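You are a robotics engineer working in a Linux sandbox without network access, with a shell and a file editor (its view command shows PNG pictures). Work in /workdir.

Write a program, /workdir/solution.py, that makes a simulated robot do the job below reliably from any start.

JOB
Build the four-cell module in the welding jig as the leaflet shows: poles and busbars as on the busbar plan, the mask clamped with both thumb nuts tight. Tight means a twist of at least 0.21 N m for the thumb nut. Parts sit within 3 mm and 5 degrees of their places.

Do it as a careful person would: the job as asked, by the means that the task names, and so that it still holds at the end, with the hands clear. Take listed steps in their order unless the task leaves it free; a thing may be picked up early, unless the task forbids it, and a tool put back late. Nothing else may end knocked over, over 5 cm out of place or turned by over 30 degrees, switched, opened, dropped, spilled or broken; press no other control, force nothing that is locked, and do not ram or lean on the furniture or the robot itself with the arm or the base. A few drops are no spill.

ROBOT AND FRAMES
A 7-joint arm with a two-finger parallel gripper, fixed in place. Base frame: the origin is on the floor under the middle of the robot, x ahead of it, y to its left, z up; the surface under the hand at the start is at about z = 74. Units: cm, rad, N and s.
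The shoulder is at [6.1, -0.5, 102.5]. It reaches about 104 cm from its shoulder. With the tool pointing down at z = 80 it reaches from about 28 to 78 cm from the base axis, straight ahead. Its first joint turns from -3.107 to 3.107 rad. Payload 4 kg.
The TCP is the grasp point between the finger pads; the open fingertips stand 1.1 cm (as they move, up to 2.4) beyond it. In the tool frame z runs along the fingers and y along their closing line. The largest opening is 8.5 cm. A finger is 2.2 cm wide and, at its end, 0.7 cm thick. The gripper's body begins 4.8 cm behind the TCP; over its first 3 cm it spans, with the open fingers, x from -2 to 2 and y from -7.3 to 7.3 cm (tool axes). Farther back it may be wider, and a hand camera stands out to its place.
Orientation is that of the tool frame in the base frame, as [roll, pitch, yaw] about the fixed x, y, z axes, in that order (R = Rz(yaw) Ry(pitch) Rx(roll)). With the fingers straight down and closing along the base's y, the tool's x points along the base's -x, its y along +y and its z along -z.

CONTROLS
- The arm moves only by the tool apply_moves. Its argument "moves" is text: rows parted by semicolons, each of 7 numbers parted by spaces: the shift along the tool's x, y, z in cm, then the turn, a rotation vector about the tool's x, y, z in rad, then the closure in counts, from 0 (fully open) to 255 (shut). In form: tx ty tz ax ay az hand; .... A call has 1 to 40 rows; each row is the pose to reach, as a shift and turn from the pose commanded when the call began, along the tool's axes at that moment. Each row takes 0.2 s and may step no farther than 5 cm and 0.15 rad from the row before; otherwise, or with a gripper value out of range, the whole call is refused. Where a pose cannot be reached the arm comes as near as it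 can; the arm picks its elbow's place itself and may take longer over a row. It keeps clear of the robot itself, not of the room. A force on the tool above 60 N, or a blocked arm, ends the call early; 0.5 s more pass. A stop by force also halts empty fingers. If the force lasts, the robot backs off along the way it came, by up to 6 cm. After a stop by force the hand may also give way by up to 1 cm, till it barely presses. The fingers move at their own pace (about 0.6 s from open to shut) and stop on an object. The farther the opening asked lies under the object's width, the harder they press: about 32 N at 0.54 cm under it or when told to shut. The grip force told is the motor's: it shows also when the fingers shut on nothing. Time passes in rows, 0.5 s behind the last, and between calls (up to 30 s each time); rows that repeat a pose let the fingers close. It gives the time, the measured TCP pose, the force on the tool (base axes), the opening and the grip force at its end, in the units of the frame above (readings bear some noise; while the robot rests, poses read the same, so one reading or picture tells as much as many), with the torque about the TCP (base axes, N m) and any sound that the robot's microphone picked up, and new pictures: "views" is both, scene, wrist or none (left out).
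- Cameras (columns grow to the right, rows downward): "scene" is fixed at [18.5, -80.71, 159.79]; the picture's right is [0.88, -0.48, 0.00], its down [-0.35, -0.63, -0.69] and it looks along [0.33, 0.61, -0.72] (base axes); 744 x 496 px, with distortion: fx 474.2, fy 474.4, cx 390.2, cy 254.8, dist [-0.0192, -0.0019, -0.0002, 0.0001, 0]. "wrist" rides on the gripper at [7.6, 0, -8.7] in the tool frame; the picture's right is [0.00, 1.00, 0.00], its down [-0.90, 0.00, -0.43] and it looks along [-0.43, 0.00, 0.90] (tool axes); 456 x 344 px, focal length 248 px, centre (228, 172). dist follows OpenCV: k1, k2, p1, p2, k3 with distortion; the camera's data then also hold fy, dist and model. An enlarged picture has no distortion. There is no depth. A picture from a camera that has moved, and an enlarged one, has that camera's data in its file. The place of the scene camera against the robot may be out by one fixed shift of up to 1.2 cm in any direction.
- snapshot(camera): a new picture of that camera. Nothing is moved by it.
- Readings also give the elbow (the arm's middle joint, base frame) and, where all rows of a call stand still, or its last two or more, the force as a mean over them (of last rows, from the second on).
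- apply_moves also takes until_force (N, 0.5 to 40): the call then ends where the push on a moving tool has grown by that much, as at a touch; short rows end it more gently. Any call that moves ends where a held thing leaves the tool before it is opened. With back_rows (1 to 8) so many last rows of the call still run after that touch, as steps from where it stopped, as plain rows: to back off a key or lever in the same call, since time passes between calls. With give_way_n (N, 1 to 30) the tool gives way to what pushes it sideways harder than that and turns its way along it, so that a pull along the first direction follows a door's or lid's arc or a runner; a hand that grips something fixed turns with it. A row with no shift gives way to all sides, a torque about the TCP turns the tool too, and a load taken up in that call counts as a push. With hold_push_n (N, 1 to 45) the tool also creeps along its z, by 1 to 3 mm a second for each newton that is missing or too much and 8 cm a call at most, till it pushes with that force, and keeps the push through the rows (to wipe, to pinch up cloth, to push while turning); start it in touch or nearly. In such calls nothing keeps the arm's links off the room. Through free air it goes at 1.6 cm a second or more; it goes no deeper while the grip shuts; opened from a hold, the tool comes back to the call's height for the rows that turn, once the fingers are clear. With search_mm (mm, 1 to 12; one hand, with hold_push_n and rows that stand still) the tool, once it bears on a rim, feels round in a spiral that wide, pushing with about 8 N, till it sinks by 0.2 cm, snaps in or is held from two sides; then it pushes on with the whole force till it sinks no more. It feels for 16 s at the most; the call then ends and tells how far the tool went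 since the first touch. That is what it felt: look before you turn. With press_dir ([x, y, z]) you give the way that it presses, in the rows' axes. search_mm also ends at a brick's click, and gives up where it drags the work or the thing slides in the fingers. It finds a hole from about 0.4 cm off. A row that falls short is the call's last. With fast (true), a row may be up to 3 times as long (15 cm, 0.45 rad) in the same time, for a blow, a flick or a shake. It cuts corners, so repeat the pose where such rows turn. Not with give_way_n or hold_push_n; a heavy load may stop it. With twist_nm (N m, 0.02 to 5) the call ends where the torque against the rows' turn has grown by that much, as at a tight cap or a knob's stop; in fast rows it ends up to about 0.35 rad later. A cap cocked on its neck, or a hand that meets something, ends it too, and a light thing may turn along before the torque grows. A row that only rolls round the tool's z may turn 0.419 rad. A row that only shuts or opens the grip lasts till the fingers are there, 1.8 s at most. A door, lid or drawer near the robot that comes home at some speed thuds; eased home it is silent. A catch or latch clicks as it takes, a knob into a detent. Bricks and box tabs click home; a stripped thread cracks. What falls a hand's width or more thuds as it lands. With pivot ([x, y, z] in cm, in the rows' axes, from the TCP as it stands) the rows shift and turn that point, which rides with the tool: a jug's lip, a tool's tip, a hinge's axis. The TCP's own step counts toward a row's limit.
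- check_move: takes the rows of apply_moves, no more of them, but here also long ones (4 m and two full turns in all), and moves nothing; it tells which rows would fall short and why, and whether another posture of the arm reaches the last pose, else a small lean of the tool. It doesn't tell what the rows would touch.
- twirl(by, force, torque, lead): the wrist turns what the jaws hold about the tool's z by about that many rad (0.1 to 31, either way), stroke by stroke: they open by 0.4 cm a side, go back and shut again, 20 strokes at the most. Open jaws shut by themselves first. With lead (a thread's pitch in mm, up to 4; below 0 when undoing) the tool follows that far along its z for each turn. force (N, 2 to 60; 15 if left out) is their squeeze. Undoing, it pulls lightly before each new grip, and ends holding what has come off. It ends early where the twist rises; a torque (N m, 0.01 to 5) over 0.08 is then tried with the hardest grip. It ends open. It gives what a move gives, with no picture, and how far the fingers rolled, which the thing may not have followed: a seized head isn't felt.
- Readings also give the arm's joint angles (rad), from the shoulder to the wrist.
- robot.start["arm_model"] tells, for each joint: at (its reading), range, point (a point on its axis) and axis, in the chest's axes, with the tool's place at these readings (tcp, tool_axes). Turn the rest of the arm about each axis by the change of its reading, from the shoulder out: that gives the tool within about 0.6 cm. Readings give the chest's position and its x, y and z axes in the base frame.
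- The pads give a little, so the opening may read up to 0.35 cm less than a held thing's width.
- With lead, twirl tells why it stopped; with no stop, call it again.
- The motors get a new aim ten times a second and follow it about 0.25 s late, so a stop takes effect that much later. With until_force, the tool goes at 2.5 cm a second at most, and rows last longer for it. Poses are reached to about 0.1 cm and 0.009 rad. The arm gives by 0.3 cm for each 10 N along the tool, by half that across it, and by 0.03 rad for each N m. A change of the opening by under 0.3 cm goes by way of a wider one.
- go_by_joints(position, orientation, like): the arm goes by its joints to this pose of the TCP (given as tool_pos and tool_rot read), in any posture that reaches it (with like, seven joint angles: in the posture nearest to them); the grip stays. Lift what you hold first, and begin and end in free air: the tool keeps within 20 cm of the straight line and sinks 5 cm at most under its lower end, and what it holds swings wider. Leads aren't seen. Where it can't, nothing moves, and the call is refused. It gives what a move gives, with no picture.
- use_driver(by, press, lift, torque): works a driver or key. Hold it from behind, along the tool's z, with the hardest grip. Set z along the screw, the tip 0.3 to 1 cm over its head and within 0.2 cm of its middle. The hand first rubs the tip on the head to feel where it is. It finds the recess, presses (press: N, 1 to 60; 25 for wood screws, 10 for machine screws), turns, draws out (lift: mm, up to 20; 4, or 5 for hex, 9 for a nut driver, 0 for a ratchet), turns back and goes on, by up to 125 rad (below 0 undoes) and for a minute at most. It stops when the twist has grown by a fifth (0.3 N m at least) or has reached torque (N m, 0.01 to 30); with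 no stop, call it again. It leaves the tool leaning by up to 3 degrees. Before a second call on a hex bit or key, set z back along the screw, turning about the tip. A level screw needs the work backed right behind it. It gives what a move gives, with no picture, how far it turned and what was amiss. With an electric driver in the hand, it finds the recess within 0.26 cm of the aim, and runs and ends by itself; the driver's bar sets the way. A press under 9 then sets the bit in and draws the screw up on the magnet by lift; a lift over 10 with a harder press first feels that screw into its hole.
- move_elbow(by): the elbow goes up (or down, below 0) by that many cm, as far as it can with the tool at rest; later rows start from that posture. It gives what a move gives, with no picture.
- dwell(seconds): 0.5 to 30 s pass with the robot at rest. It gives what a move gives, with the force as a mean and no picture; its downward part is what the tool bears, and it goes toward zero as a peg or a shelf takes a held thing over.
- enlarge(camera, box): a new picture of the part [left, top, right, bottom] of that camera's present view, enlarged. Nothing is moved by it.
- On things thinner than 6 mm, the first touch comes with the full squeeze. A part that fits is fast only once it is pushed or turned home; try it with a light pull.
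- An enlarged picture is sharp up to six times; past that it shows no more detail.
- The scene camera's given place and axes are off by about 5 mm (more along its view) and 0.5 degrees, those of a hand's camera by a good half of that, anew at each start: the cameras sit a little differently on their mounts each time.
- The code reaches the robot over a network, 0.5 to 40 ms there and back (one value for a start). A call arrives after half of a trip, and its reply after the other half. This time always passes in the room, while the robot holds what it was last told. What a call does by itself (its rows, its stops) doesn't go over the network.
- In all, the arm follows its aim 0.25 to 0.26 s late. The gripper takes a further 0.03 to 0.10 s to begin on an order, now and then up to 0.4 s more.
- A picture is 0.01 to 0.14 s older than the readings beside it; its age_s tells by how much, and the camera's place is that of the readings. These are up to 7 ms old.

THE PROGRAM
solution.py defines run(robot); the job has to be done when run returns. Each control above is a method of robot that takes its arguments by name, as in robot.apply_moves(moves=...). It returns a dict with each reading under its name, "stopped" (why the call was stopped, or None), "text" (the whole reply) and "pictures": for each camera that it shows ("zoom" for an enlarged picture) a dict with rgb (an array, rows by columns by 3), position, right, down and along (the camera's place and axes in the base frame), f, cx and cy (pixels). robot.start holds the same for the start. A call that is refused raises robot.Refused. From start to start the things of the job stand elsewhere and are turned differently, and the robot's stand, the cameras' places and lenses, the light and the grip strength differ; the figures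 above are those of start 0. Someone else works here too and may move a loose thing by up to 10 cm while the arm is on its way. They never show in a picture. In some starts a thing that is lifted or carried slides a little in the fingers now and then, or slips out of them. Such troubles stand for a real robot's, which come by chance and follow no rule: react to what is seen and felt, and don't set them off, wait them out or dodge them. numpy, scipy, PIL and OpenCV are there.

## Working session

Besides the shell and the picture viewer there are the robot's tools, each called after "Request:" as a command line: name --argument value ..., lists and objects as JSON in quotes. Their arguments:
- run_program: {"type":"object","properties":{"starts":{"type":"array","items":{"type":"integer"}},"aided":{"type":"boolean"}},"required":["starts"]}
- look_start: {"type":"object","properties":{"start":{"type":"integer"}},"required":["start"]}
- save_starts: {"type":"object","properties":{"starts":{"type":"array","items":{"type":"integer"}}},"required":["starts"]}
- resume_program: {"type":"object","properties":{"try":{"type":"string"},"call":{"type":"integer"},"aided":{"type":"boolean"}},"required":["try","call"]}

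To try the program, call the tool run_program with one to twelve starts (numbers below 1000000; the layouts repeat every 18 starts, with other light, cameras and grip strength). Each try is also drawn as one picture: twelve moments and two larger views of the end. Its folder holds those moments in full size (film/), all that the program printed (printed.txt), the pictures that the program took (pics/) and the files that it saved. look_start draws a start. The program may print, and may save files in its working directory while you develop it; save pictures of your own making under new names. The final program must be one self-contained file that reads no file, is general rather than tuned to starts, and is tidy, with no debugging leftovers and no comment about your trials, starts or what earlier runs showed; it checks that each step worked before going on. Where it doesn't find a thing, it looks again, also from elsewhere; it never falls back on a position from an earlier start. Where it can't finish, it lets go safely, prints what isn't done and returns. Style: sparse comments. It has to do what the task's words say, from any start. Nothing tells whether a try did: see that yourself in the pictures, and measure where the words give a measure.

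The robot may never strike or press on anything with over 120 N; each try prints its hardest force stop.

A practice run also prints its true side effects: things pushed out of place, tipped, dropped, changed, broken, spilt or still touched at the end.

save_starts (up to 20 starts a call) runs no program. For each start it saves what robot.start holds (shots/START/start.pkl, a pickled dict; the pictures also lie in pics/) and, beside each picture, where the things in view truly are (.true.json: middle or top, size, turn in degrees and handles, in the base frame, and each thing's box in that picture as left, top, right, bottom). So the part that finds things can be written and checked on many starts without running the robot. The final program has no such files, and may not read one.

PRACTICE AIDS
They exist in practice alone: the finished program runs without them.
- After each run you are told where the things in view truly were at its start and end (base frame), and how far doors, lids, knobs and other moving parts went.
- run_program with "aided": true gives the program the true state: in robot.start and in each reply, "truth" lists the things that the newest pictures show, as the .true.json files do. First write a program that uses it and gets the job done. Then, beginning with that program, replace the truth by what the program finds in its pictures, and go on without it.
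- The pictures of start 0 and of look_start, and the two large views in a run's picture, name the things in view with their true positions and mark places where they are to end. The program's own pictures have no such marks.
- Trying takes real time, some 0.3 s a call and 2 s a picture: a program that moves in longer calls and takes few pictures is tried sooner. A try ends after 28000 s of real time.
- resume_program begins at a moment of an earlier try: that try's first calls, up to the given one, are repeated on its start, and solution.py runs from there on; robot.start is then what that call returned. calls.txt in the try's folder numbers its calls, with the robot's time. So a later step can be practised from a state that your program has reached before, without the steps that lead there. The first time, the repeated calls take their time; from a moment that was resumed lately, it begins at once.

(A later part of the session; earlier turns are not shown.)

```bash
cd /workdir/dev; cat f_bench.py a_base.py; grep -n "def supports" -A22 *.py | head -60
```

```text
# ---------------------------------------------------------------- what stands on the table

TABLE_HEIGHT = 74.0
BESIDE_JIG = {TRAY: (-3.5, -30.5, -0.4), RACK: (-2.5, 30, -0.4)}


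class Bench:
    """The fixtures and the parts, where they were last seen."""

    def __init__(self):
        self.table = Body(TABLE, pose([50, 0, TABLE_HEIGHT]))
        self.jig = self.tray = self.rack = self.border = None
        self.fixtures, self.loose, self.mounted, self.doubts = [self.table], [], [], []

    @property
    def ground(self):
        return self.table.T[2, 3]

    def scene(self, but=None):
        return [body for body in self.fixtures + self.loose + self.mounted if body is not but]

    def holder(self, shape):
        return self.rack if shape in (SEPARATOR, CELL, PLATE) else self.tray

    def inset(self, places):
        """How far within the table's border each place lies."""
        sides = unit(np.roll(self.border, -1, 0) - self.border)
        within = places[:, None] - self.border
        return np.min(sides[:, 0] * within[..., 1] - sides[:, 1] * within[..., 0], axis=1)

    def places(self, step, centre=None, radius=None, beyond=1.5):
        """A grid of places on the table, or on the part of it round a centre."""
        low, high = self.border.min(0) - beyond, self.border.max(0) + beyond
        grid = np.stack(np.meshgrid(*(np.arange(a, b, step) for a, b in zip(low, high))), -1).reshape(-1, 2)
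        if centre is None:
            centre, radius = np.zeros(2), 93 + beyond
        grid = grid[np.linalg.norm(grid - centre[:2], axis=1) < radius]
        return grid[self.inset(grid) > -beyond]

    def align(self, bodies, views, reaches, slack, good):
        """Fits fixtures together with the camera's seat on the hand, from other guesses too if the jig fits badly."""
        guess, poses = View.fix, [body.T for body in bodies]
        for shift in (0 * EX, 0.6 * EX, -0.6 * EX, 0.6 * EY, -0.6 * EY):
            View.fix = shifted(guess, shift)
            for body, T in zip(bodies, poses):
                body.T = T
            fit(bodies, views, self.scene(), reaches, slack, calibrate=True)
            if self.jig.score > good:
                return
        View.fix = np.eye(4)
        raise Trouble("the jig is not clearly in sight")

    def find_fixtures(self, views):
        balance(views)
        self.fixtures, self.loose = [self.table], []
        grid = np.array(list(itertools.product(range(10, 96), range(-90, 91), [self.ground])))
        green = (votes(grid, views, GREEN) > 0.55).reshape(86, 181).astype(np.uint8)
        green = cv2.morphologyEx(green, cv2.MORPH_OPEN, np.ones((3, 3), np.uint8)).ravel() > 0
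        self.border = cv2.convexHull(grid[green, :2].astype(np.float32))[:, 0].astype(float)
        found = seek(JIG, 1, views, self.places(2), self.ground, [], 0.2)
        if not found:
            raise Trouble("the jig is not in sight")
        self.jig = Body(JIG, levelled(found[0].T, self.ground + 1.2))
        self.align([self.jig], views, (2, 1.4, 1, 0.5, 0.25), LEVEL, 0.5)
        self.tray, self.rack = (Body(shape, self.jig.T @ pose(place)) for shape, place in BESIDE_JIG.items())
        self.fixtures = [self.table, self.jig, self.tray, self.rack]
        for body in (self.tray, self.rack):
            fit([body], views, self.fixtures, (1.5, 0.7, 0.3), LEVEL)
            if body.score < 0.4:
                for found in seek(body.shape, 1, views, self.places(2), self.ground, self.scene(body), 0.3):
                    body.T = levelled(found.T, self.ground + 0.8)
        fit(self.fixtures[1:], views, self.fixtures, (0.5, 0.25), LEVEL, calibrate=True)
        for shape, side in ((LEAFLET, 1), (PLAN, -1)):
            places = self.places(LOOKS[shape].step, beyond=20)
            behind, left = (places - self.jig.T[:2, 3] - [10, -10]).T
            self.fixtures += seek(shape, 1, views, places[(behind > 0) & (side * left > 0)], self.ground, self.fixtures, 0.3)
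        # The table stands with its left end to a wall.
        self.fixtures.append(Body(WALL, pose([0, self.border[:, 1].max() + 2.5, self.ground])))

    def exposure(self, body, views):
        """The largest share of the body that one of the views shows."""
        points = apply(body.T, body.shape.spots[:, :3])
        return max(in_sight(points, view, self.scene(body)).mean() for view in views)

    def confirm(self, body, views):
        """Refits the body to fresh views; tells whether it is still there."""
        near = climb(body.shape, body.T, views, np.array([0.6, 0.6, 0.05, 0.02, 0.02, 0.15]))[0]
        tries = [Body(body.shape, T) for T in (body.T.copy(), near)]
        for fresh in tries:
            settle(fresh, views, self.scene(body), slack=np.array([0.5, 0.5, 0.15, 0.06, 0.06, 0.1]))
        fresh = tries[int(tries[1].score > tries[0].score + 0.05)]
        if body.shape is NUT:
            fresh.T[:3, :3] = rot(aligning(body.T[:3, 2], fresh.T[:3, 2])) @ body.T[:3, :3]
        if fresh.score >= GOOD_FIT:
            body.T, body.score = fresh.T, fresh.score
        return fresh.score >= GOOD_FIT

    def review(self, views, bodies):
        """Forgets those of the bodies that the views should show and do not."""
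        for body in list(bodies):
            if self.exposure(body, views) > 0.6 and not self.confirm(body, views):
                self.forget(body)

    def review_signs(self, views):
        """Finds anew a sign that no longer stands where it did."""
        for sign in [body for body in self.fixtures if body.shape in (LEAFLET, PLAN) and self.exposure(body, views) > 0.5]:
            old = Body(sign.shape, sign.T)
            settle(old, views, self.scene(sign), slack=RESTING)
            if old.score < 0.5:
                places = self.places(LOOKS[sign.shape].step, sign.middle, 12, 30)
                for found in seek(sign.shape, 1, views, places, self.ground, self.fixtures[:4], max(old.score + 0.15, 0.5)):
                    sign.T = found.T

    def mount(self, body):
        self.loose.remove(body)
        self.mounted.append(body)
        if body.shape is not NUT:
            body.T = body.seat

    def forget(self, body):
        self.loose.remove(body)
        self.doubts.append(body)

    def missing(self, shape):
        return STOCK[shape] - sum(body.shape is shape for body in self.loose + self.mounted)

    def lacking(self, shapes):
        return [shape for shape in shapes if self.missing(shape) > 0]

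    def find_parts(self, shapes, views, centre=None, radius=None, tumbled=False, beyond=1.5):
        """Looks for those parts of these shapes that are not accounted for."""
        for shape in self.lacking(shapes):
            places = self.places(LOOKS[shape].step, centre, radius, beyond)
            self.loose += seek(shape, self.missing(shape), views, places, self.ground, self.scene(),
                               GOOD_FIT + 0.05 * tumbled, tumbled, self.doubts)
"""Builds the four-cell module in the welding jig. Units: cm, rad, N."""
import collections
import copy
import functools
import itertools

import cv2
import numpy as np
from scipy.spatial.transform import Rotation

PI = np.pi
EX, EY, EZ = np.eye(3)


class Trouble(Exception):
    """A step did not work out; `place` is where things may have changed."""

    def __init__(self, message, place=None):
        super().__init__(message)
        self.place = place


# ---------------------------------------------------------------- geometry

def unit(v):
    v = np.asarray(v, float)
    return v / np.maximum(np.linalg.norm(v, axis=-1, keepdims=True), 1e-12)


def wrap(angle):
    return (angle + PI) % (2 * PI) - PI


def rot(vector):
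    return cv2.Rodrigues(np.asarray(vector, float))[0]


def rotvec(matrix):
    return Rotation.from_matrix(matrix).as_rotvec()


def pose(position=(0, 0, 0), rotation=None):
    T = np.eye(4)
    T[:3, 3] = position
    if rotation is not None:
        T[:3, :3] = rotation
    return T


def inv(T):
    return pose(-T[:3, :3].T @ T[:3, 3], T[:3, :3].T)


def apply(T, points):
    return np.asarray(points, float) @ T[:3, :3].T + T[:3, 3]


def shifted(T, shift):
    return pose(T[:3, 3] + shift, T[:3, :3])


def turned(T, vector, about):
    R = rot(vector)
    return pose(about + R @ (T[:3, 3] - about), R @ T[:3, :3])


def gap(A, B):
    """Distance and angle between two poses."""
    cosine = (np.trace(A[:3, :3].T @ B[:3, :3]) - 1) / 2
    return np.linalg.norm(A[:3, 3] - B[:3, 3]), np.arccos(np.clip(cosine, -1, 1))


def blend(A, B, share):
    R = rot(share * rotvec(B[:3, :3] @ A[:3, :3].T)) @ A[:3, :3]
    return pose(A[:3, 3] + share * (B[:3, 3] - A[:3, 3]), R)


def dense(path, step=1.0):
    """The poses of a path with others between them."""
    poses = [path[0]]
    for A, B in zip(path, path[1:]):
        distance, angle = gap(A, B)
        count = int(max(distance, angle * 12) / step) + 1
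        poses += [blend(A, B, (i + 1) / count) for i in range(count)]
    return np.array(poses)


def backed(T, distance):
    return shifted(T, -distance * T[:3, 2])


def lean(T):
    """The angle between a tool pose and straight down."""
    return np.arccos(np.clip(-T[..., 2, 2], -1, 1))


def axes(z, y):
    z = unit(z)
    y = unit(y - np.dot(y, z) * z)
    return np.column_stack([np.cross(y, z), y, z])


def heading(angle):
    return np.array([np.cos(angle), np.sin(angle), 0.0])


def aligning(a, b):
    """The smallest turn that takes direction a to direction b."""
    axis = np.cross(a, b)
    return unit(axis) * np.arctan2(np.linalg.norm(axis), np.dot(a, b))

e_find.py:227:def supports(point, scene):
e_find.py-228-    """The heights that a part could rest at below this point."""
e_find.py-229-    tops, bare = [], True
e_find.py-230-    for base in (body for body in scene if body.shape in (JIG, RACK, TRAY)):
e_find.py-231-        inset = np.min((base.shape.blocks[0, 3:6] - np.abs(apply(inv(base.T), point) - base.shape.blocks[0, :3]))[:2])
e_find.py-232-        tops += [base.T[2, 3] + rise for rise in ((0, 1) if base.shape is TRAY else (0,)) if inset > -1]
e_find.py-233-        bare &= inset < 1
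e_find.py-234-    return tops + [body.T[2, 3] for body in scene if body.shape is TABLE and bare]
e_find.py-235-
e_find.py-236-
e_find.py-237-def settle(body, views, scene, reaches=(0.5, 0.25, 0.12), slack=FREE):
e_find.py-238-    """Fits the body's edges, level if that does as well; its score then also reflects its colours."""
e_find.py-239-    shape, scene = body.shape, [other for other in scene if other is not body]
e_find.py-240-    fit([body], views, scene, reaches, slack)
e_find.py-241-    twins = [Body(shape, body.T @ twin) for twin in TWINS.get(shape, ())]
e_find.py-242-    twins = [twin for twin in twins if twin.T[2, 2] > (-0.3 if shape in BUSBARS else -0.9) or shape is MASK]
e_find.py-243-    if twins:
e_find.py-244-        for twin in [body] + twins:
e_find.py-245-            fit([twin], views, scene, reaches[-2:], slack)
e_find.py-246-        best = max([body] + twins, key=lambda twin: colour_share(twin, views, scene) + 0.02 * (twin is body)
e_find.py-247-                   + 0.6 * (twin.score - 0.4) * min(twin.evidence / (body.evidence + 3), 1.2))
e_find.py-248-        if best is not body:
e_find.py-249-            body.T = best.T
```

```bash
cd /workdir/dev; cat g_move.py; cat t.sh; cat x_dev.py | head -120
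```

```text
# ---------------------------------------------------------------- moving about and looking

CRUISE, BERTH = 19.0, 3.5


class Mover:
    """Takes the hand across the table, clear of what stands there, and keeps the bench up to date."""

    def __init__(self, robot):
        self.robot, self.arm, self.bench = robot, Arm(robot), Bench()
        self.held = self.leads = None
        self.setbacks = 0

    def room(self, poses, opening, held=None, but=None, cap=3.0):
        """The gap that the hand and what it holds leave at each of the poses."""
        scene = self.bench.scene(but)
        gaps = clearance(hand_shape(opening, True), poses, scene, cap)
        return gaps if held is None else np.minimum(gaps, clearance(held.shape, poses @ held.T, scene, cap))

    def way_up(self, T, opening, held=None, but=None):
        """A path from T to the height at which the hand crosses the table, or None."""
        low = lowest(hand_shape(opening, True), T)
        if held is not None:
            low = min(low, lowest(held.shape, T @ held.T))
        rise = self.bench.ground + CRUISE - low
        if rise <= 0:
            return [T]
        inward = -self.arm.outward(T[:3, 3])
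        ways = [[rise * EZ]] + [[min(first, rise) * EZ, rise * EZ + back * inward]
                                for back in (4, 8, 13, 18) for first in (12, 7, 3, 0.5)]
        ways.insert(5, [rise * T[:3, 2] / min(T[2, 2], -0.5)])
        ways += [[rise * EZ + back * inward] for back in (6, 12, -6)]
        best, best_gap = None, -0.15
        for way in ways:
            path = [T] + [shifted(T, shift) for shift in way]
            if all(self.arm.reaches(P) for P in path[1:]):
                poses = dense(path)
                gaps = self.room(poses, opening, held, but)
                wanted = np.minimum(gaps[0] + 0.08 * np.arange(len(poses)), 1.2)
                if np.all(gaps >= wanted - 0.05):
                    return path
                if gaps.min() - min(gaps[0], 0.3) > best_gap:
                    best, best_gap = path, gaps.min() - min(gaps[0], 0.3)
        return best

    def check_hold(self):
        held = self.held
        if held is not None and (self.arm.width < 0.6 * held.reading - 0.05 or "left" in (self.arm.reply["stopped"] or "")):
            self.held = None
            raise Trouble("the %s slipped out of the fingers" % held.shape.name, apply(self.arm.aim @ held.T, held.shape.middle))

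    def go(self, path, speed=3.5, **options):
        """Follows a path; anything but the touch that was asked for is trouble."""
        done = self.arm.follow(path, speed, **options)
        self.check_hold()
        if not done and not options:
            reason = self.arm.reply["stopped"]
            if reason:
                self.arm.follow([T for T in self.arm.trail[::-1] if gap(T, self.arm.aim)[0] < 8], 1.0)
            raise Trouble("the arm was stopped: %s" % (reason or "out of reach"))
        return done

    def untwist(self):
        """Lifts the hand well clear, as far as the joints allow, and restores the arm's usual posture."""
        arm, ground = self.arm, self.bench.ground
        up = self.way_up(arm.aim, arm.width, self.held) or [arm.aim]
        arm.follow(up + [shifted(up[-1], 6 * EZ)] * arm.reaches(shifted(up[-1], 6 * EZ)))
        out = unit(arm.outward(arm.aim[:3, 3]) * [1, 0.5, 0] + 0.5 * EX)
        arm.untwist(arm.shoulder * [1, 1, 0] + 42 * out + (ground + 42) * EZ)
        self.check_hold()

    def crossing(self, up, down, bows, wanted):
        """The route from one path to the end of another, by the first bow that leaves the wanted gap, and its gap."""
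        arm, routes = self.arm, []
        spin = arm.present_spin()
        spin += wrap(arm.spin(up[-1]) - spin)
        for bow in bows:
            path = arm.arc(up[-1], down[-1], spin, arm.spin(down[-1]), bow)
            least = self.room(np.array(path), arm.width, self.held, cap=wanted).min()
            routes.append((up[1:] + path + down[-2::-1], least - 2 * (not all(map(arm.reaches, path[:-1])))))
            if routes[-1][1] >= wanted:
                break
        return max(routes, key=lambda route: round(route[1], 1))

    def until_clear(self, path):
        """The beginning of a path, up to where the hand and what it holds are well clear of everything."""
        poses = dense(path)
        clear = self.room(poses, self.arm.width, self.held, cap=BERTH + 1) > BERTH + 0.3
        return list(poses[:np.argmax(clear) + 1]) if clear.any() else path

    def travel(self, T, low=False):
        """Crosses the table to T; low, by a direct way if there is one, so that what is held has less far to fall."""
        arm = self.arm
        if arm.twisted():
            self.untwist()
        up, down = (self.way_up(P, arm.width, self.held) for P in (arm.aim, T))
        if down is None:
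            raise Trouble("there is no free way to the place")
        up, least, wanted = up or [arm.aim, backed(arm.aim, 10)], 0, BERTH
        if low:
            ends = self.until_clear(up), self.until_clear(down)
            wanted = np.clip(self.room(ends[1][-1][None], arm.width, self.held, cap=9)[0] - 0.3, 2.2, BERTH)
            path, least = self.crossing(*ends, ((0, 0), (0, 3), (0, 6), (0, 10)), wanted)
        if least < wanted:
            path, least = self.crossing(up, down, ((0, 0), (0, 4), (-6, 2), (-6, 8), (6, 4), (-14, 6), (-14, 14)), 1.8)
        if least < -1.7:
            raise Trouble("there is no free way across the table")
        self.go(path, 3.5 if self.held is None or self.held.firm else 1.5)

    def picture(self, target=None, radius=None):
        """The wrist camera's whole view, or the part of it round a point."""
        if target is None:
            return View(self.robot.snapshot(camera="wrist")["pictures"]["wrist"], self.arm.width)
        whole = self.robot.start["pictures"]["wrist"]
        size = np.array(whole["rgb"].shape[1::-1])
        local = apply(inv(self.arm.measured() @ CAMERA_MOUNT @ View.fix), target)
        half = np.clip(radius / local[2] * whole["f"] / size[1], 1 / 12, 0.5) * size
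        centre = np.clip(local[:2] / local[2] * whole["f"] + size / 2, half, size - half)
        box = np.round(np.r_[centre - half, centre + half]).astype(int).tolist()
        return View(self.robot.enlarge(camera="wrist", box=box)["pictures"]["zoom"], self.arm.width)

    def viewpoint(self, target, distance, spin, slant=(0, 0)):
        """A tool pose from which the camera looks at the target; slant leans the tool outward and to the left."""
        out = self.arm.outward(target)
        for farther, more in itertools.product((0, 5, 10), (0, 0.2, -0.2, 0.4, 0.6)):
            z = unit(-EZ + (slant[0] + more) * out + slant[1] * np.cross(EZ, out))
            T = self.arm.with_spin(target - 18 * z, z, spin)
            T = shifted(T, target - apply(T @ CAMERA_MOUNT, (distance + farther) * unit([0, -0.12, 1])))
            if self.arm.allows(T, 0.5) and self.room(T[None], MAX_OPENING)[0] > 2.5 and self.way_up(T, MAX_OPENING):
                return T
        return None

    def look_round(self, target, distance, stations, shots):
        """Pictures from several sides; a station is (spin, slant) and a shot is (point, radius)."""
        if abs(stations[0][0] - self.arm.present_spin()) > abs(stations[-1][0] - self.arm.present_spin()):
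            stations = stations[::-1]
        views = []
        for spin, slant in stations:
            T = self.viewpoint(target, distance, spin, slant)
            if T is not None:
                self.travel(T)
                self.arm.rest()
                views += [self.picture(*shot) for shot in shots]
        return views

    def survey(self, radius=46, turn=0.0):
        """Pictures of the whole table, in two sweeps that look opposite ways."""
        arm = self.arm
        sweeps = [[(angle, PI / 2 + turn) for angle in (1.0, 0.6, 0.15, -0.3, -0.75)],
                  [(angle, -PI / 2 + turn) for angle in (-1.15, -0.7, -0.25, 0.2, 0.65)]]
        views = []
        for angle, spin in sum(sweeps[::-1] if arm.present_spin() < 0 else sweeps, []):
            centre = np.r_[arm.shoulder[:2], self.bench.ground + 39]
            poses = np.array([arm.with_spin(centre + radius * heading(share * angle), -EZ, spin) for share in (1, 0.85, 0.7)])
            self.travel(poses[np.argmax(np.minimum(self.room(poses, MAX_OPENING), 1))])
            views.append(self.picture())
        return views

    def calibrate(self, overview):
        """Fixes the jig's place and the camera's seat on the hand from close views of the jig."""
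        bench = self.bench
        middle = apply(bench.jig.T, [-0.5, 0, 4])
        stations = [(-2.2, (0.3, 0)), (-1.3, (0, 0.4)), (-0.4, (-0.15, -0.3)), (0.4, (0.45, 0)), (1.3, (0, -0.4)),
                    (2.2, (0, 0.25))]
        views = self.look_round(middle, 29, stations, [(middle, 12)])
        bench.align([bench.jig, bench.tray, bench.rack], views + overview, (1.2, 0.7, 0.4, 0.2, 0.12, 0.1),
                    LEVEL + [0, 0, 0.3, 0, 0, 0], 0.54)
        bench.table.T[2, 3] = bench.jig.T[2, 3] - 1.2
        bench.tray.T[2, 3] = bench.rack.T[2, 3] = bench.ground + 0.8

    def look_again(self, place, distance=30, reach=28):
        """Looks at a part of the table from all round, forgets what has gone and finds what is missing."""
        bench = self.bench
        self.arm.set_opening(MAX_OPENING)
        middle = np.r_[place[:2], bench.ground + 4]
        stations = [(-2.2, (0.3, 0)), (-0.8, (0, 0.25)), (0.8, (0, -0.25)), (2.2, (0.1, 0))]
        views = self.look_round(middle, distance, stations, [(), (middle, 10)])
        if not views:
            return
        whole, close = views[::2], views[1::2]
        bench.review_signs(whole)
        for body in [body for body in bench.loose if np.linalg.norm((body.middle - middle)[:2]) < 16]:
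            bench.review(close if body.shape in SMALL else whole, [body])
        for tumbled in (False, True):
            bench.find_parts([shape for shape in STOCK if shape not in SMALL], whole, middle, 14, tumbled, 4)
            bench.find_parts(SMALL, close, middle, 14, tumbled, 4)
            if reach > 14:
                bench.find_parts(STOCK, whole, middle, reach, tumbled, 4)

    def search_table(self):
        """Looks for missing parts all over the table, from high up."""
        bench = self.bench
        self.arm.set_opening(MAX_OPENING)
        views = self.survey(52, 0.5)
        bench.review_signs(views)
        bench.review(views, [body for body in bench.loose if body.shape not in SMALL])
        for tumbled in (False, True):
            bench.find_parts(STOCK, views, tumbled=tumbled, beyond=4)

    def hunt(self, shape):
        """Looks for a lost part where it was last seen, where it is kept, from high up, and patch by patch."""
        bench = self.bench
        if not self.leads:
            seen = [doubt.middle for doubt in bench.doubts if doubt.shape is shape]
            patches = [patch for step in (20, 17) for patch in bench.places(step, beyond=-4)]
            self.leads = iter(seen[:-3:-1] + [bench.holder(shape).middle, None] + patches)
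        for place in self.leads:
            if place is None:
                self.search_table()
            else:
                self.look_again(place, 26, 14)
            if any(body.shape is shape for body in bench.loose):
                return

    def take_stock(self):
        bench = self.bench
        self.arm.set_opening(MAX_OPENING)
        views = self.survey(turn=0.2 * self.setbacks)
        bench.find_fixtures(views)
        bench.find_parts([CELL, PLATE], views)
        self.calibrate(views)
        bench.find_parts([COVER, MASK, NUT], views)
        for holder, place, shapes in ((bench.rack, [6, -5, 5], [SEPARATOR]), (bench.tray, [-6.5, 0, 0.7], BUSBARS)):
            middle = apply(holder.T, place)
            close = self.look_round(middle, 27, [(-1.4, (0, 0)), (0.1, (0.25, 0)), (1.5, (0, 0))], [(middle, 13)])
            bench.find_parts(shapes, close, middle, 13)
        bench.find_parts([CELL, PLATE, COVER, MASK], views, tumbled=True)
        for holder in (bench.rack, bench.tray):
            if holder in map(bench.holder, bench.lacking(STOCK)):
                self.look_again(holder.middle)
        if bench.lacking(STOCK):
            self.search_table()
#!/bin/bash
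# t.sh run_start 'from' 'to' [maxlines]
sed -n "/$2/,/$3/p" /workdir/runs/${1/_/_start}/trace.txt | sed 's/mean force: [^|]*| //; s/: the force on the tool.*//; s/apply_moves {.until_force.: /uf /; s/  */ /g; s/\[ /[/g; s/ \]/]/g; s/plan final/plan/' | grep -v -E "seek .*\[\] cpu|find_parts cpu" | uniq -f2 | cut -c1-${W:-170} | head -${4:-60}


# ================= development tracing (not part of the final program)
import time as _time, pickle as _pickle, traceback as _tb
np.set_printoptions(suppress=True, precision=2, linewidth=200)
_log = open("trace.txt", "w")
_st = dict(n=0, pic=0, depth=0, t=0.0)
def LOG(*a):
    print("%6.1f #%d" % (_st["t"], _st["n"]), " " * _st["depth"], *a, file=_log, flush=True)
def _p(T):
    return "%s r%s" % (T[:3, 3], np.round(np.degrees(rotvec(T[:3, :3])), 1))
_init = Arm.__init__
def _ai(s, robot):
    _st["start"] = dict(arm_model=robot.start["arm_model"], f=robot.start["pictures"]["wrist"]["f"]); _init(s, robot)
Arm.__init__ = _ai
_send = Arm.send
def _as(s, poses, grips=None, **o):
    r = _send(s, poses, grips, **o)
    if not r and not s.reply["stopped"]:
        LOG("SHORT", len(poses), _p(poses[-1]), "got", _p(s.measured()), s.reply["joint angles"], " | ".join(l for l in s.reply["text"].split("\n") if not l.startswith(("t:", "tool_", "ft_", "moment", "width", "grasp_f", "joint an", "chest"))))
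    return r
Arm.send = _as
class _Robot:
    def __init__(s, r): s.r, s.start, s.Refused = r, r.start, r.Refused
    def __getattr__(s, name):
        def call(**k):
            _st["n"] += 1
            r = getattr(s.r, name)(**k)
            _st["t"] = r.get("t", _st["t"])
            if name in ("snapshot", "enlarge"):
                _st["pic"] += 1
            else:
                opts = {a: b for a, b in k.items() if a != "moves"}
                if r.get("stopped") or "heard" in r["text"] or "reach" in r["text"] or name not in ("apply_moves", "dwell") or (opts and name != "dwell" and np.linalg.norm(r.get("ft_force", 0)) > 7):
                    txt = r["text"] if name not in ("apply_moves", "dwell") or (r.get("stopped") and not opts) or "reach" in r["text"] or "heard" in r["text"] else (r["stopped"] or "")[:90]
                    txt = " | ".join(l for l in txt.split("\n") if not l.startswith(("t:", "tool_", "ft_", "moment", "width", "grasp_f", "joint an", "elbow", "chest")))
                    LOG(name, opts, np.array(r.get("tool_pos", 0)), "F", np.array(r.get("ft_force", 0)), "w", r.get("width"), txt)
            return r
        return call
_views = []
def _wrap(cls, name, after=None, quiet=False):
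    old = getattr(cls, name)
    def new(self, *a, **k):
        if not quiet: LOG(name, *[x.shape.name + _p(x.T) if isinstance(x, Body) else x.name if isinstance(x, Shape) else "" for x in a])
        _st["depth"] += not quiet
        t = _time.process_time()
        try:
            r = old(self, *a, **k)
        except Trouble as e:
            if not getattr(e, "seen", 0): LOG("TROUBLE", name, e); e.seen = 1
            raise
        finally:
            _st["depth"] -= not quiet
        if after: after(self, r, *a)
        if quiet and _time.process_time() - t > 4: LOG(name, "cpu %.0f" % (_time.process_time() - t))
        return r
    setattr(cls, name, new)
def _b(b): return (b.shape.name, b.T.copy(), b.held, b.score, getattr(b, "width", 0))
def _state(m):
    B = m.bench
    return dict(fix=View.fix, gain=View.gain, border=B.border, fixtures=[_b(b) for b in B.fixtures], loose=[_b(b) for b in B.loose],
                mounted=[_b(b) for b in B.mounted], held=m.held and _b(m.held), aim=m.arm.aim, grip=m.arm.grip)
def _keep(m, v, *a):
    c = v.reported
    _views.append(dict(n=_st["n"], pic=dict(rgb=cv2.imencode(".jpg", v.rgb, [cv2.IMWRITE_JPEG_QUALITY, 97, cv2.IMWRITE_JPEG_SAMPLING_FACTOR, cv2.IMWRITE_JPEG_SAMPLING_FACTOR_444])[1].tobytes(), f=v.f, cx=v.centre[0] + .5, cy=v.centre[1] + .5, position=c[:3, 3], along=c[:3, 2], down=c[:3, 1]), width=v.opening, state=_state(m)))
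_states = {}
def _mark(m, *a): _states[_st["n"]] = _state(m)
_wrap(Mover, "picture", _keep, True)
def _stock(m, r):
    LOG("fix", _p(View.fix), "ground", m.bench.ground)
    for b in m.bench.scene(): LOG("  ", b.shape.name, _p(b.T), "%.2f" % b.score)
_wrap(Mover, "take_stock", _stock)
_wrap(Bench, "find_parts", None, True)
_seek = seek
def seek(shape, count, views, places, *a):
    t = _time.process_time(); r = _seek(shape, count, views, places, *a)
    if _st["n"] > 50 or len(r) < count: LOG("seek", shape.name, count, len(places), "tumbled" * bool(a[3:4] and a[3]), [_p(b.T) + " %.2f" % b.score for b in r], "cpu %.0f" % (_time.process_time() - t))
    return r
_wrap(Planner, "plan", lambda m, r, body, *a: LOG("plan final", r[2], "open %.1f/%.1f run %.1f lean %.2f/%.2f spin %.2f merit %.2f" % (r[0].opening, r[0].grip.width, r[0].run, lean(body.T @ r[0].grip.T), lean(r[1] @ r[0].grip.T), m.arm.spin(body.T @ r[0].grip.T), r[0].merit), "to", _p(r[1])), True)
_wrap(Bench, "confirm", lambda m, r, body, *a: LOG("confirm", body.shape.name, r, _p(body.T), "%.2f" % body.score), True)
def _hold(m, v, *a):
    P = inv(m.bench.jig.T) @ v.tool @ m.held.T
    LOG("hold", m.held.T[:3, 3], "pitch %.1f" % np.degrees(np.arctan2(m.held.T[0, 2], -m.held.T[2, 2])), "%.2f" % m.held.score, "jig", P[:3, 3], "up", np.degrees(P[:2, 2]), "yaw %.1f" % np.degrees(np.arctan2(P[1, 0], P[0, 0])), "w", m.arm.width, "F", m.arm.force)
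_wrap(Handler, "measure_hold", _hold, True)
for _n in ("take", "set_down", "put_aside", "lay_over"): _wrap(Handler, _n, _mark)
for _n in ("look_again", "search_table"): _wrap(Mover, _n, _mark)
_wrap(Handler, "let_go", lambda m, b, *a: LOG("left at", _p(inv(m.bench.jig.T) @ b.T)), True)
_wrap(Builder, "nut_gap", lambda m, r, nut, seat: LOG("nut gap %.2f score %.2f" % (r, nut.score), "tool", (inv(seat) @ m.arm.measured())[:3, 3]), True)
_wrap(Builder, "give_way", lambda m, r: LOG("give way", r), True)
for _n in ("feel_stud", "hover", "insert", "run_down", "clamp", "reach_for"): _wrap(Builder, _n, _mark)
_wrap(Builder, "lower", lambda m, r, seat, *a: LOG("lowered to %.2f" % m.height(seat)), True)
_wrap(Builder, "best_fit", lambda m, b, body, views, favour: LOG("inspect" if favour < 0.13 else "recheck", b.shape.name, _p(inv(body.seat) @ b.T), "%.2f ev %.0f views %d" % (b.score, b.evidence, len(views))), True)
_wrap(Builder, "inspect", None, True)
_wrap(Mover, "crossing", lambda m, r, up, down, bows, wanted: wanted > 2 and LOG("low route %.1f" % r[1], len(up), len(down), "top %.0f" % max(P[2, 3] for P in r[0])), True)
_wrap(Builder, "recover", None)
_wrap(Builder, "make_way", None)
_unt = Mover.untwist
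def _u(m):
    LOG("UNTWIST", m.arm.reply["joint angles"]); _unt(m); LOG("untwisted", m.arm.reply["joint angles"])
Mover.untwist = _u
_mount = Builder.do_step
def _f(m, *a):
    _mark(m); LOG("STEP", a[0], STEPS[a[0]][0].name, m.arm.reply["joint angles"])
    try: return _mount(m, *a)
    except Trouble as e:
        if not getattr(e, "seen", 0): LOG("TROUBLE mount", e); e.seen = 1
        raise
Builder.do_step = _f
_run = run
def run(robot):
    t = _time.time()
    try:
        _run(_Robot(robot))
    except Exception:
        LOG(_tb.format_exc()); print(_tb.format_exc()[-300:])
    finally:
        LOG("END real %.0f cpu %.0f" % (_time.time() - t, _time.process_time()))
        _pickle.dump(dict(views=_views, states=_states, start=_st.get("start")), open("trace.pkl", "wb"))
```

```bash
cd /workdir; ls runs | tail -14; grep -n "Setback\|TROUBLE" runs/030_start142/printed.txt | head; grep -n "grip on the" -B14 runs/030_start142/trace.txt | cut -c1-200 | head -70
```

```text
029_start127
029_start131
030_start132
030_start133
030_start134
030_start135
030_start136
030_start137
030_start138
030_start139
030_start140
030_start141
030_start142
030_start143
1:Setback: the grip on the black end busbar is 0.9 cm wide.
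2:Setback: the grip on the black end busbar is 0.9 cm wide.
3:Setback: the mask slipped out of the fingers.
4:Setback: the mask slipped out of the fingers.
5:Setback: the mask slipped out of the fingers.
379- 913.9 #611   hold [ 0.04 -0.01  2.58] pitch 1.5 0.82 jig [-1.62  5.95 11.54] up [-0.26 -2.85] yaw -89.9 w 1.81 F [-0.6  0.1 -0.6]
380- 917.0 #613  left at [-1.58  5.95 11.54] r[  2.4   2.1 -90. ]
381- 923.3 #618  inspect red end busbar [ 0.02 -0.03  0.  ] r[ 0.   0.  -0.2] 0.64 ev 122 views 2
382- 923.3 #618  recheck link busbar [0.   0.02 0.07] r[-0.6 -0.9 -0.6] 0.82 ev 64 views 2
383- 923.3 #618  recheck link busbar [ 0.12 -0.06 -0.12] r[ 2.   0.7 -0.2] 0.78 ev 75 views 2
384- 923.3 #618  recheck link busbar [-0.04  0.04 -0.05] r[-0.8 -1.2 -0.4] 0.80 ev 54 views 2
385- 923.3 #618  STEP 14 black end busbar [-0.124, 0.613, -0.291, 1.185, 0.171, 1.37, 0.443]
386- 923.3 #618  plan final False open 6.4/4.2 run 2.1 lean 0.00/0.00 spin 0.65 merit 1.79 to [ 46.5 -52.5  74. ] r[  -0.   -0. -135.]
387- 923.3 #618  take black end busbar[ 46.41 -31.96  74.8 ] r[  0.   0. -91.] 
388- 923.3 #618   plan final False open 6.4/4.2 run 2.1 lean 0.00/0.00 spin 0.65 merit 1.79 to [ 46.5 -52.5  74. ] r[  -0.   -0. -135.]
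389- 929.3 #621   confirm black end busbar True [ 46.42 -31.96  74.8 ] r[  0.   -0.  -89.9] 0.65
390- 929.3 #621   plan final False open 6.4/4.2 run 2.1 lean 0.00/0.00 spin 0.67 merit 1.78 to [ 46.5 -52.5  74. ] r[  -0.   -0. -135.]
391- 934.1 #625   confirm black end busbar True [ 46.45 -31.94  74.8 ] r[  0.    0.  -90.7] 0.81
392- 934.1 #625   confirm black end busbar True [ 46.44 -31.95  74.8 ] r[  0.   -0.  -90.2] 0.76
393: 940.4 #629   TROUBLE take the grip on the black end busbar is 0.9 cm wide
394- 940.4 #629  recover 
395- 940.4 #629   look_again 
396- 959.6 #646    confirm thumb nut True [ 41.8  -25.68  74.  ] r[ 0.   0.  43.6] 0.74
397- 959.6 #646    confirm black end busbar True [ 46.42 -32.18  74.8 ] r[  0.    0.  -90.2] 0.71
398- 959.6 #646  STEP 14 black end busbar [-0.265, 0.241, 0.555, 1.939, -0.248, 0.716, -1.911]
399- 959.6 #646  plan final False open 6.4/4.2 run 2.1 lean 0.00/0.00 spin -2.48 merit 1.69 to [ 46.5 -52.5  74. ] r[ 0.  0. 45.]
400- 959.6 #646  take black end busbar[ 46.42 -32.18  74.8 ] r[  0.    0.  -90.2] 
401- 959.6 #646   plan final False open 6.4/4.2 run 2.1 lean 0.00/0.00 spin -2.48 merit 1.69 to [ 46.5 -52.5  74. ] r[ 0.  0. 45.]
402- 964.1 #649   confirm black end busbar True [ 46.44 -32.2   74.8 ] r[ -0.   -0.  -90.4] 0.87
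403- 964.1 #649   plan final False open 6.4/4.2 run 2.1 lean 0.00/0.00 spin -2.48 merit 1.69 to [ 46.5 -52.5  74. ] r[ 0.  0. 45.]
404- 968.9 #653   confirm black end busbar True [ 46.43 -32.17  74.8 ] r[ -0.    0.  -90.2] 0.85
405- 968.9 #653   confirm black end busbar True [ 46.44 -32.18  74.8 ] r[ -0.    0.  -90.2] 0.87
406: 974.7 #657   TROUBLE take the grip on the black end busbar is 0.9 cm wide
```

```bash
cd /workdir; sed -n 406,450p runs/030_start142/trace.txt | cut -c1-180; grep -h -E "^ .* (tray|rack|jig) \[" runs/0{27,28,30}_*/trace.txt | grep -v hold | awk '{print $3, $NF}' | sort | awk '{a[$1]=a[$1]" "$2} END{for(k in a) print k, a[k]}'
```

```text
 974.7 #657   TROUBLE take the grip on the black end busbar is 0.9 cm wide
 974.7 #657  recover 
 974.7 #657   look_again 
 992.8 #674    confirm thumb nut True [ 41.81 -25.71  74.  ] r[ 0.  -0.  43.6] 0.73
 992.8 #674    confirm black end busbar True [ 46.43 -32.18  74.8 ] r[  0.    0.  -90.3] 0.71
 992.8 #674  STEP 14 black end busbar [-0.967, 0.461, -0.492, 1.562, 0.258, 1.082, 1.948]
 992.8 #674  plan final False open 6.4/4.2 run 2.3 lean 0.20/0.20 spin 0.52 merit 1.37 to [ 46.5 -10.5  74. ] r[  0.   0. 180.]
 992.8 #674  take black end busbar[ 46.43 -32.18  74.8 ] r[  0.    0.  -90.3] 
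 992.8 #674   plan final False open 6.4/4.2 run 2.3 lean 0.20/0.20 spin 0.52 merit 1.37 to [ 46.5 -10.5  74. ] r[  0.   0. 180.]
 998.9 #677   confirm black end busbar True [ 46.44 -32.15  74.8 ] r[  0.    0.  -90.4] 0.76
 998.9 #677   plan final False open 6.4/4.2 run 2.3 lean 0.20/0.20 spin 0.52 merit 1.37 to [ 46.5 -10.5  74. ] r[  0.   0. 180.]
1003.7 #681   confirm black end busbar True [ 46.44 -32.16  74.8 ] r[  0.    0.  -89.9] 0.87
1003.7 #681   confirm black end busbar True [ 46.44 -32.16  74.8 ] r[  0.    0.  -90.2] 0.84
1008.4 #684  set_down 
1008.4 #684   low route 3.5 4 1 top 85
1012.9 #687   hold [ 0.08 -0.03  2.46] pitch -14.6 0.78 jig [-14.38  -9.51   2.8 ] up [-0.06  3.67] yaw -179.8 w 4.19 F [ 0.1 -0.1 -0.2]
1016.9 #689   apply_moves {'until_force': 3} [ 46.48 -10.97  76.46] F [ 0.4 -0.3  0.5] w 4.19 stopped in row 7: the force on the tool changed by as much as was asked; the commanded
1020.1 #691   left at [-14.44  -9.39  -1.14] r[ -0.1  -0.1 179.8]
1020.1 #691  take black end busbar[ 46.51 -10.43  74.  ] r[ -0.   -0.  179.8] 
1020.1 #691   plan final True open 4.0/1.8 run 2.2 lean 0.00/0.00 spin 0.25 merit 1.62 to [59.35 -6.95 86.6 ] r[  0.  -0. -90.]
1025.7 #694   confirm black end busbar True [ 46.48 -10.5   74.  ] r[ -0.   -0.  178.9] 0.68
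1025.7 #694   plan final True open 4.0/1.8 run 2.2 lean 0.00/0.00 spin 0.23 merit 1.62 to [59.35 -6.95 86.6 ] r[  0.  -0. -90.]
1030.0 #698   confirm black end busbar True [ 46.5  -10.51  74.  ] r[ -0.   -0.  179.1] 0.75
1030.0 #698   confirm black end busbar True [ 46.49 -10.51  74.  ] r[  0.   -0.  178.8] 0.74
1034.8 #701  hover 
1034.8 #701   low route 2.6 5 2 top 96
1039.6 #704   hold [ 0.03 -0.01  2.58] pitch 0.5 0.80 jig [-1.54 -5.87 15.35] up [-0.11  0.52] yaw -90.1 w 1.8 F [ 0.1 -0.4 -1. ]
1039.6 #704  insert 
1042.1 #707   hold [ 0.04 -0.01  2.58] pitch 0.5 0.79 jig [-1.66 -5.86 12.42] up [-0.04 -0.24] yaw -90.1 w 1.8 F [ 0.8  0.4 -0.4]
1045.7 #709   apply_moves {'until_force': 5.0} [59.35 -7.08 89.27] F [0.3 0.4 0.4] w 1.8 stopped in row 5: the force on the tool changed by as much as was asked; the commanded pos
1045.7 #709   lowered to 0.09
1048.7 #711  left at [-1.61 -5.97 11.49] r[  0.2   0.1 -90.2]
1055.1 #716  inspect black end busbar [ 0.07 -0.02  0.25] r[ 2.  -1.9  0.9] 0.77 ev 130 views 2
1055.1 #716  recheck link busbar [ 0.05  0.06 -0.03] r[-0.1  0.4 -0.3] 0.88 ev 54 views 2
1055.1 #716  recheck link busbar [-0.01 -0.07 -0.12] r[ 1.6 -0.  -0.1] 0.80 ev 75 views 2
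1055.1 #716  recheck link busbar [0.03 0.03 0.1 ] r[-1.2  1.7 -0.3] 0.77 ev 83 views 2
1055.1 #716  recheck red end busbar [-0.01 -0.13 -0.03] r[0.4 0.1 0.4] 0.79 ev 63 views 2
1055.1 #716  STEP 15 mask [-0.058, 0.586, 0.024, 1.201, -0.01, 1.353, -0.48]
1055.1 #716  plan final True open 7.6/5.4 run 2.3 lean 0.00/0.00 spin -1.10 merit 1.84 to [60.95 -1.03 86.75] r[  0.  -0. -90.]
1055.1 #716  take mask[ 66.67 -31.53  74.8 ] r[ -0.    0.  -90.1] 
1055.1 #716   plan final True open 7.6/5.4 run 2.3 lean 0.00/0.00 spin -1.10 merit 1.84 to [60.95 -1.03 86.75] r[  0.  -0. -90.]
1060.2 #719   confirm mask True [ 66.69 -31.53  74.8 ] r[ -0.  -0. -90.] 0.86
1060.2 #719   plan final True open 7.6/5.4 run 2.3 lean 0.00/0.00 spin -1.09 merit 1.84 to [60.95 -1.03 86.75] r[  0.  -0. -90.]
1065.2 #723   confirm mask True [ 66.68 -31.57  74.8 ] r[ -0.  -0. -90.] 0.76
1065.2 #723   confirm mask True [ 66.69 -31.54  74.79] r[ -0.  -0. -90.] 0.83
jig  0.70 0.71 0.71 0.71 0.71 0.71 0.72 0.72 0.72 0.73 0.73 0.74 0.74 0.74 0.74 0.74 0.74 0.75 0.75 0.75 0.75 0.75 0.76 0.76 0.76 0.76 0.76 0.76 0.77 0.77 0.77 0.77 0.78 0.78 0.78 0.78
rack  0.56 0.57 0.57 0.61 0.61 0.61 0.62 0.62 0.62 0.62 0.62 0.63 0.63 0.64 0.64 0.64 0.65 0.65 0.65 0.65 0.65 0.65 0.66 0.66 0.67 0.67 0.68 0.68 0.68 0.68 0.68 0.69 0.71 0.71 0.72 0.72
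tray  0.68 0.69 0.72 0.73 0.74 0.74 0.76 0.77 0.77 0.77 0.77 0.78 0.81 0.83 0.83 0.84 0.85 0.85 0.85 0.86 0.86 0.87 0.87 0.88 0.88 0.89 0.89 0.89 0.90 0.90 0.90 0.90 0.90 0.91 0.91 0.91
```

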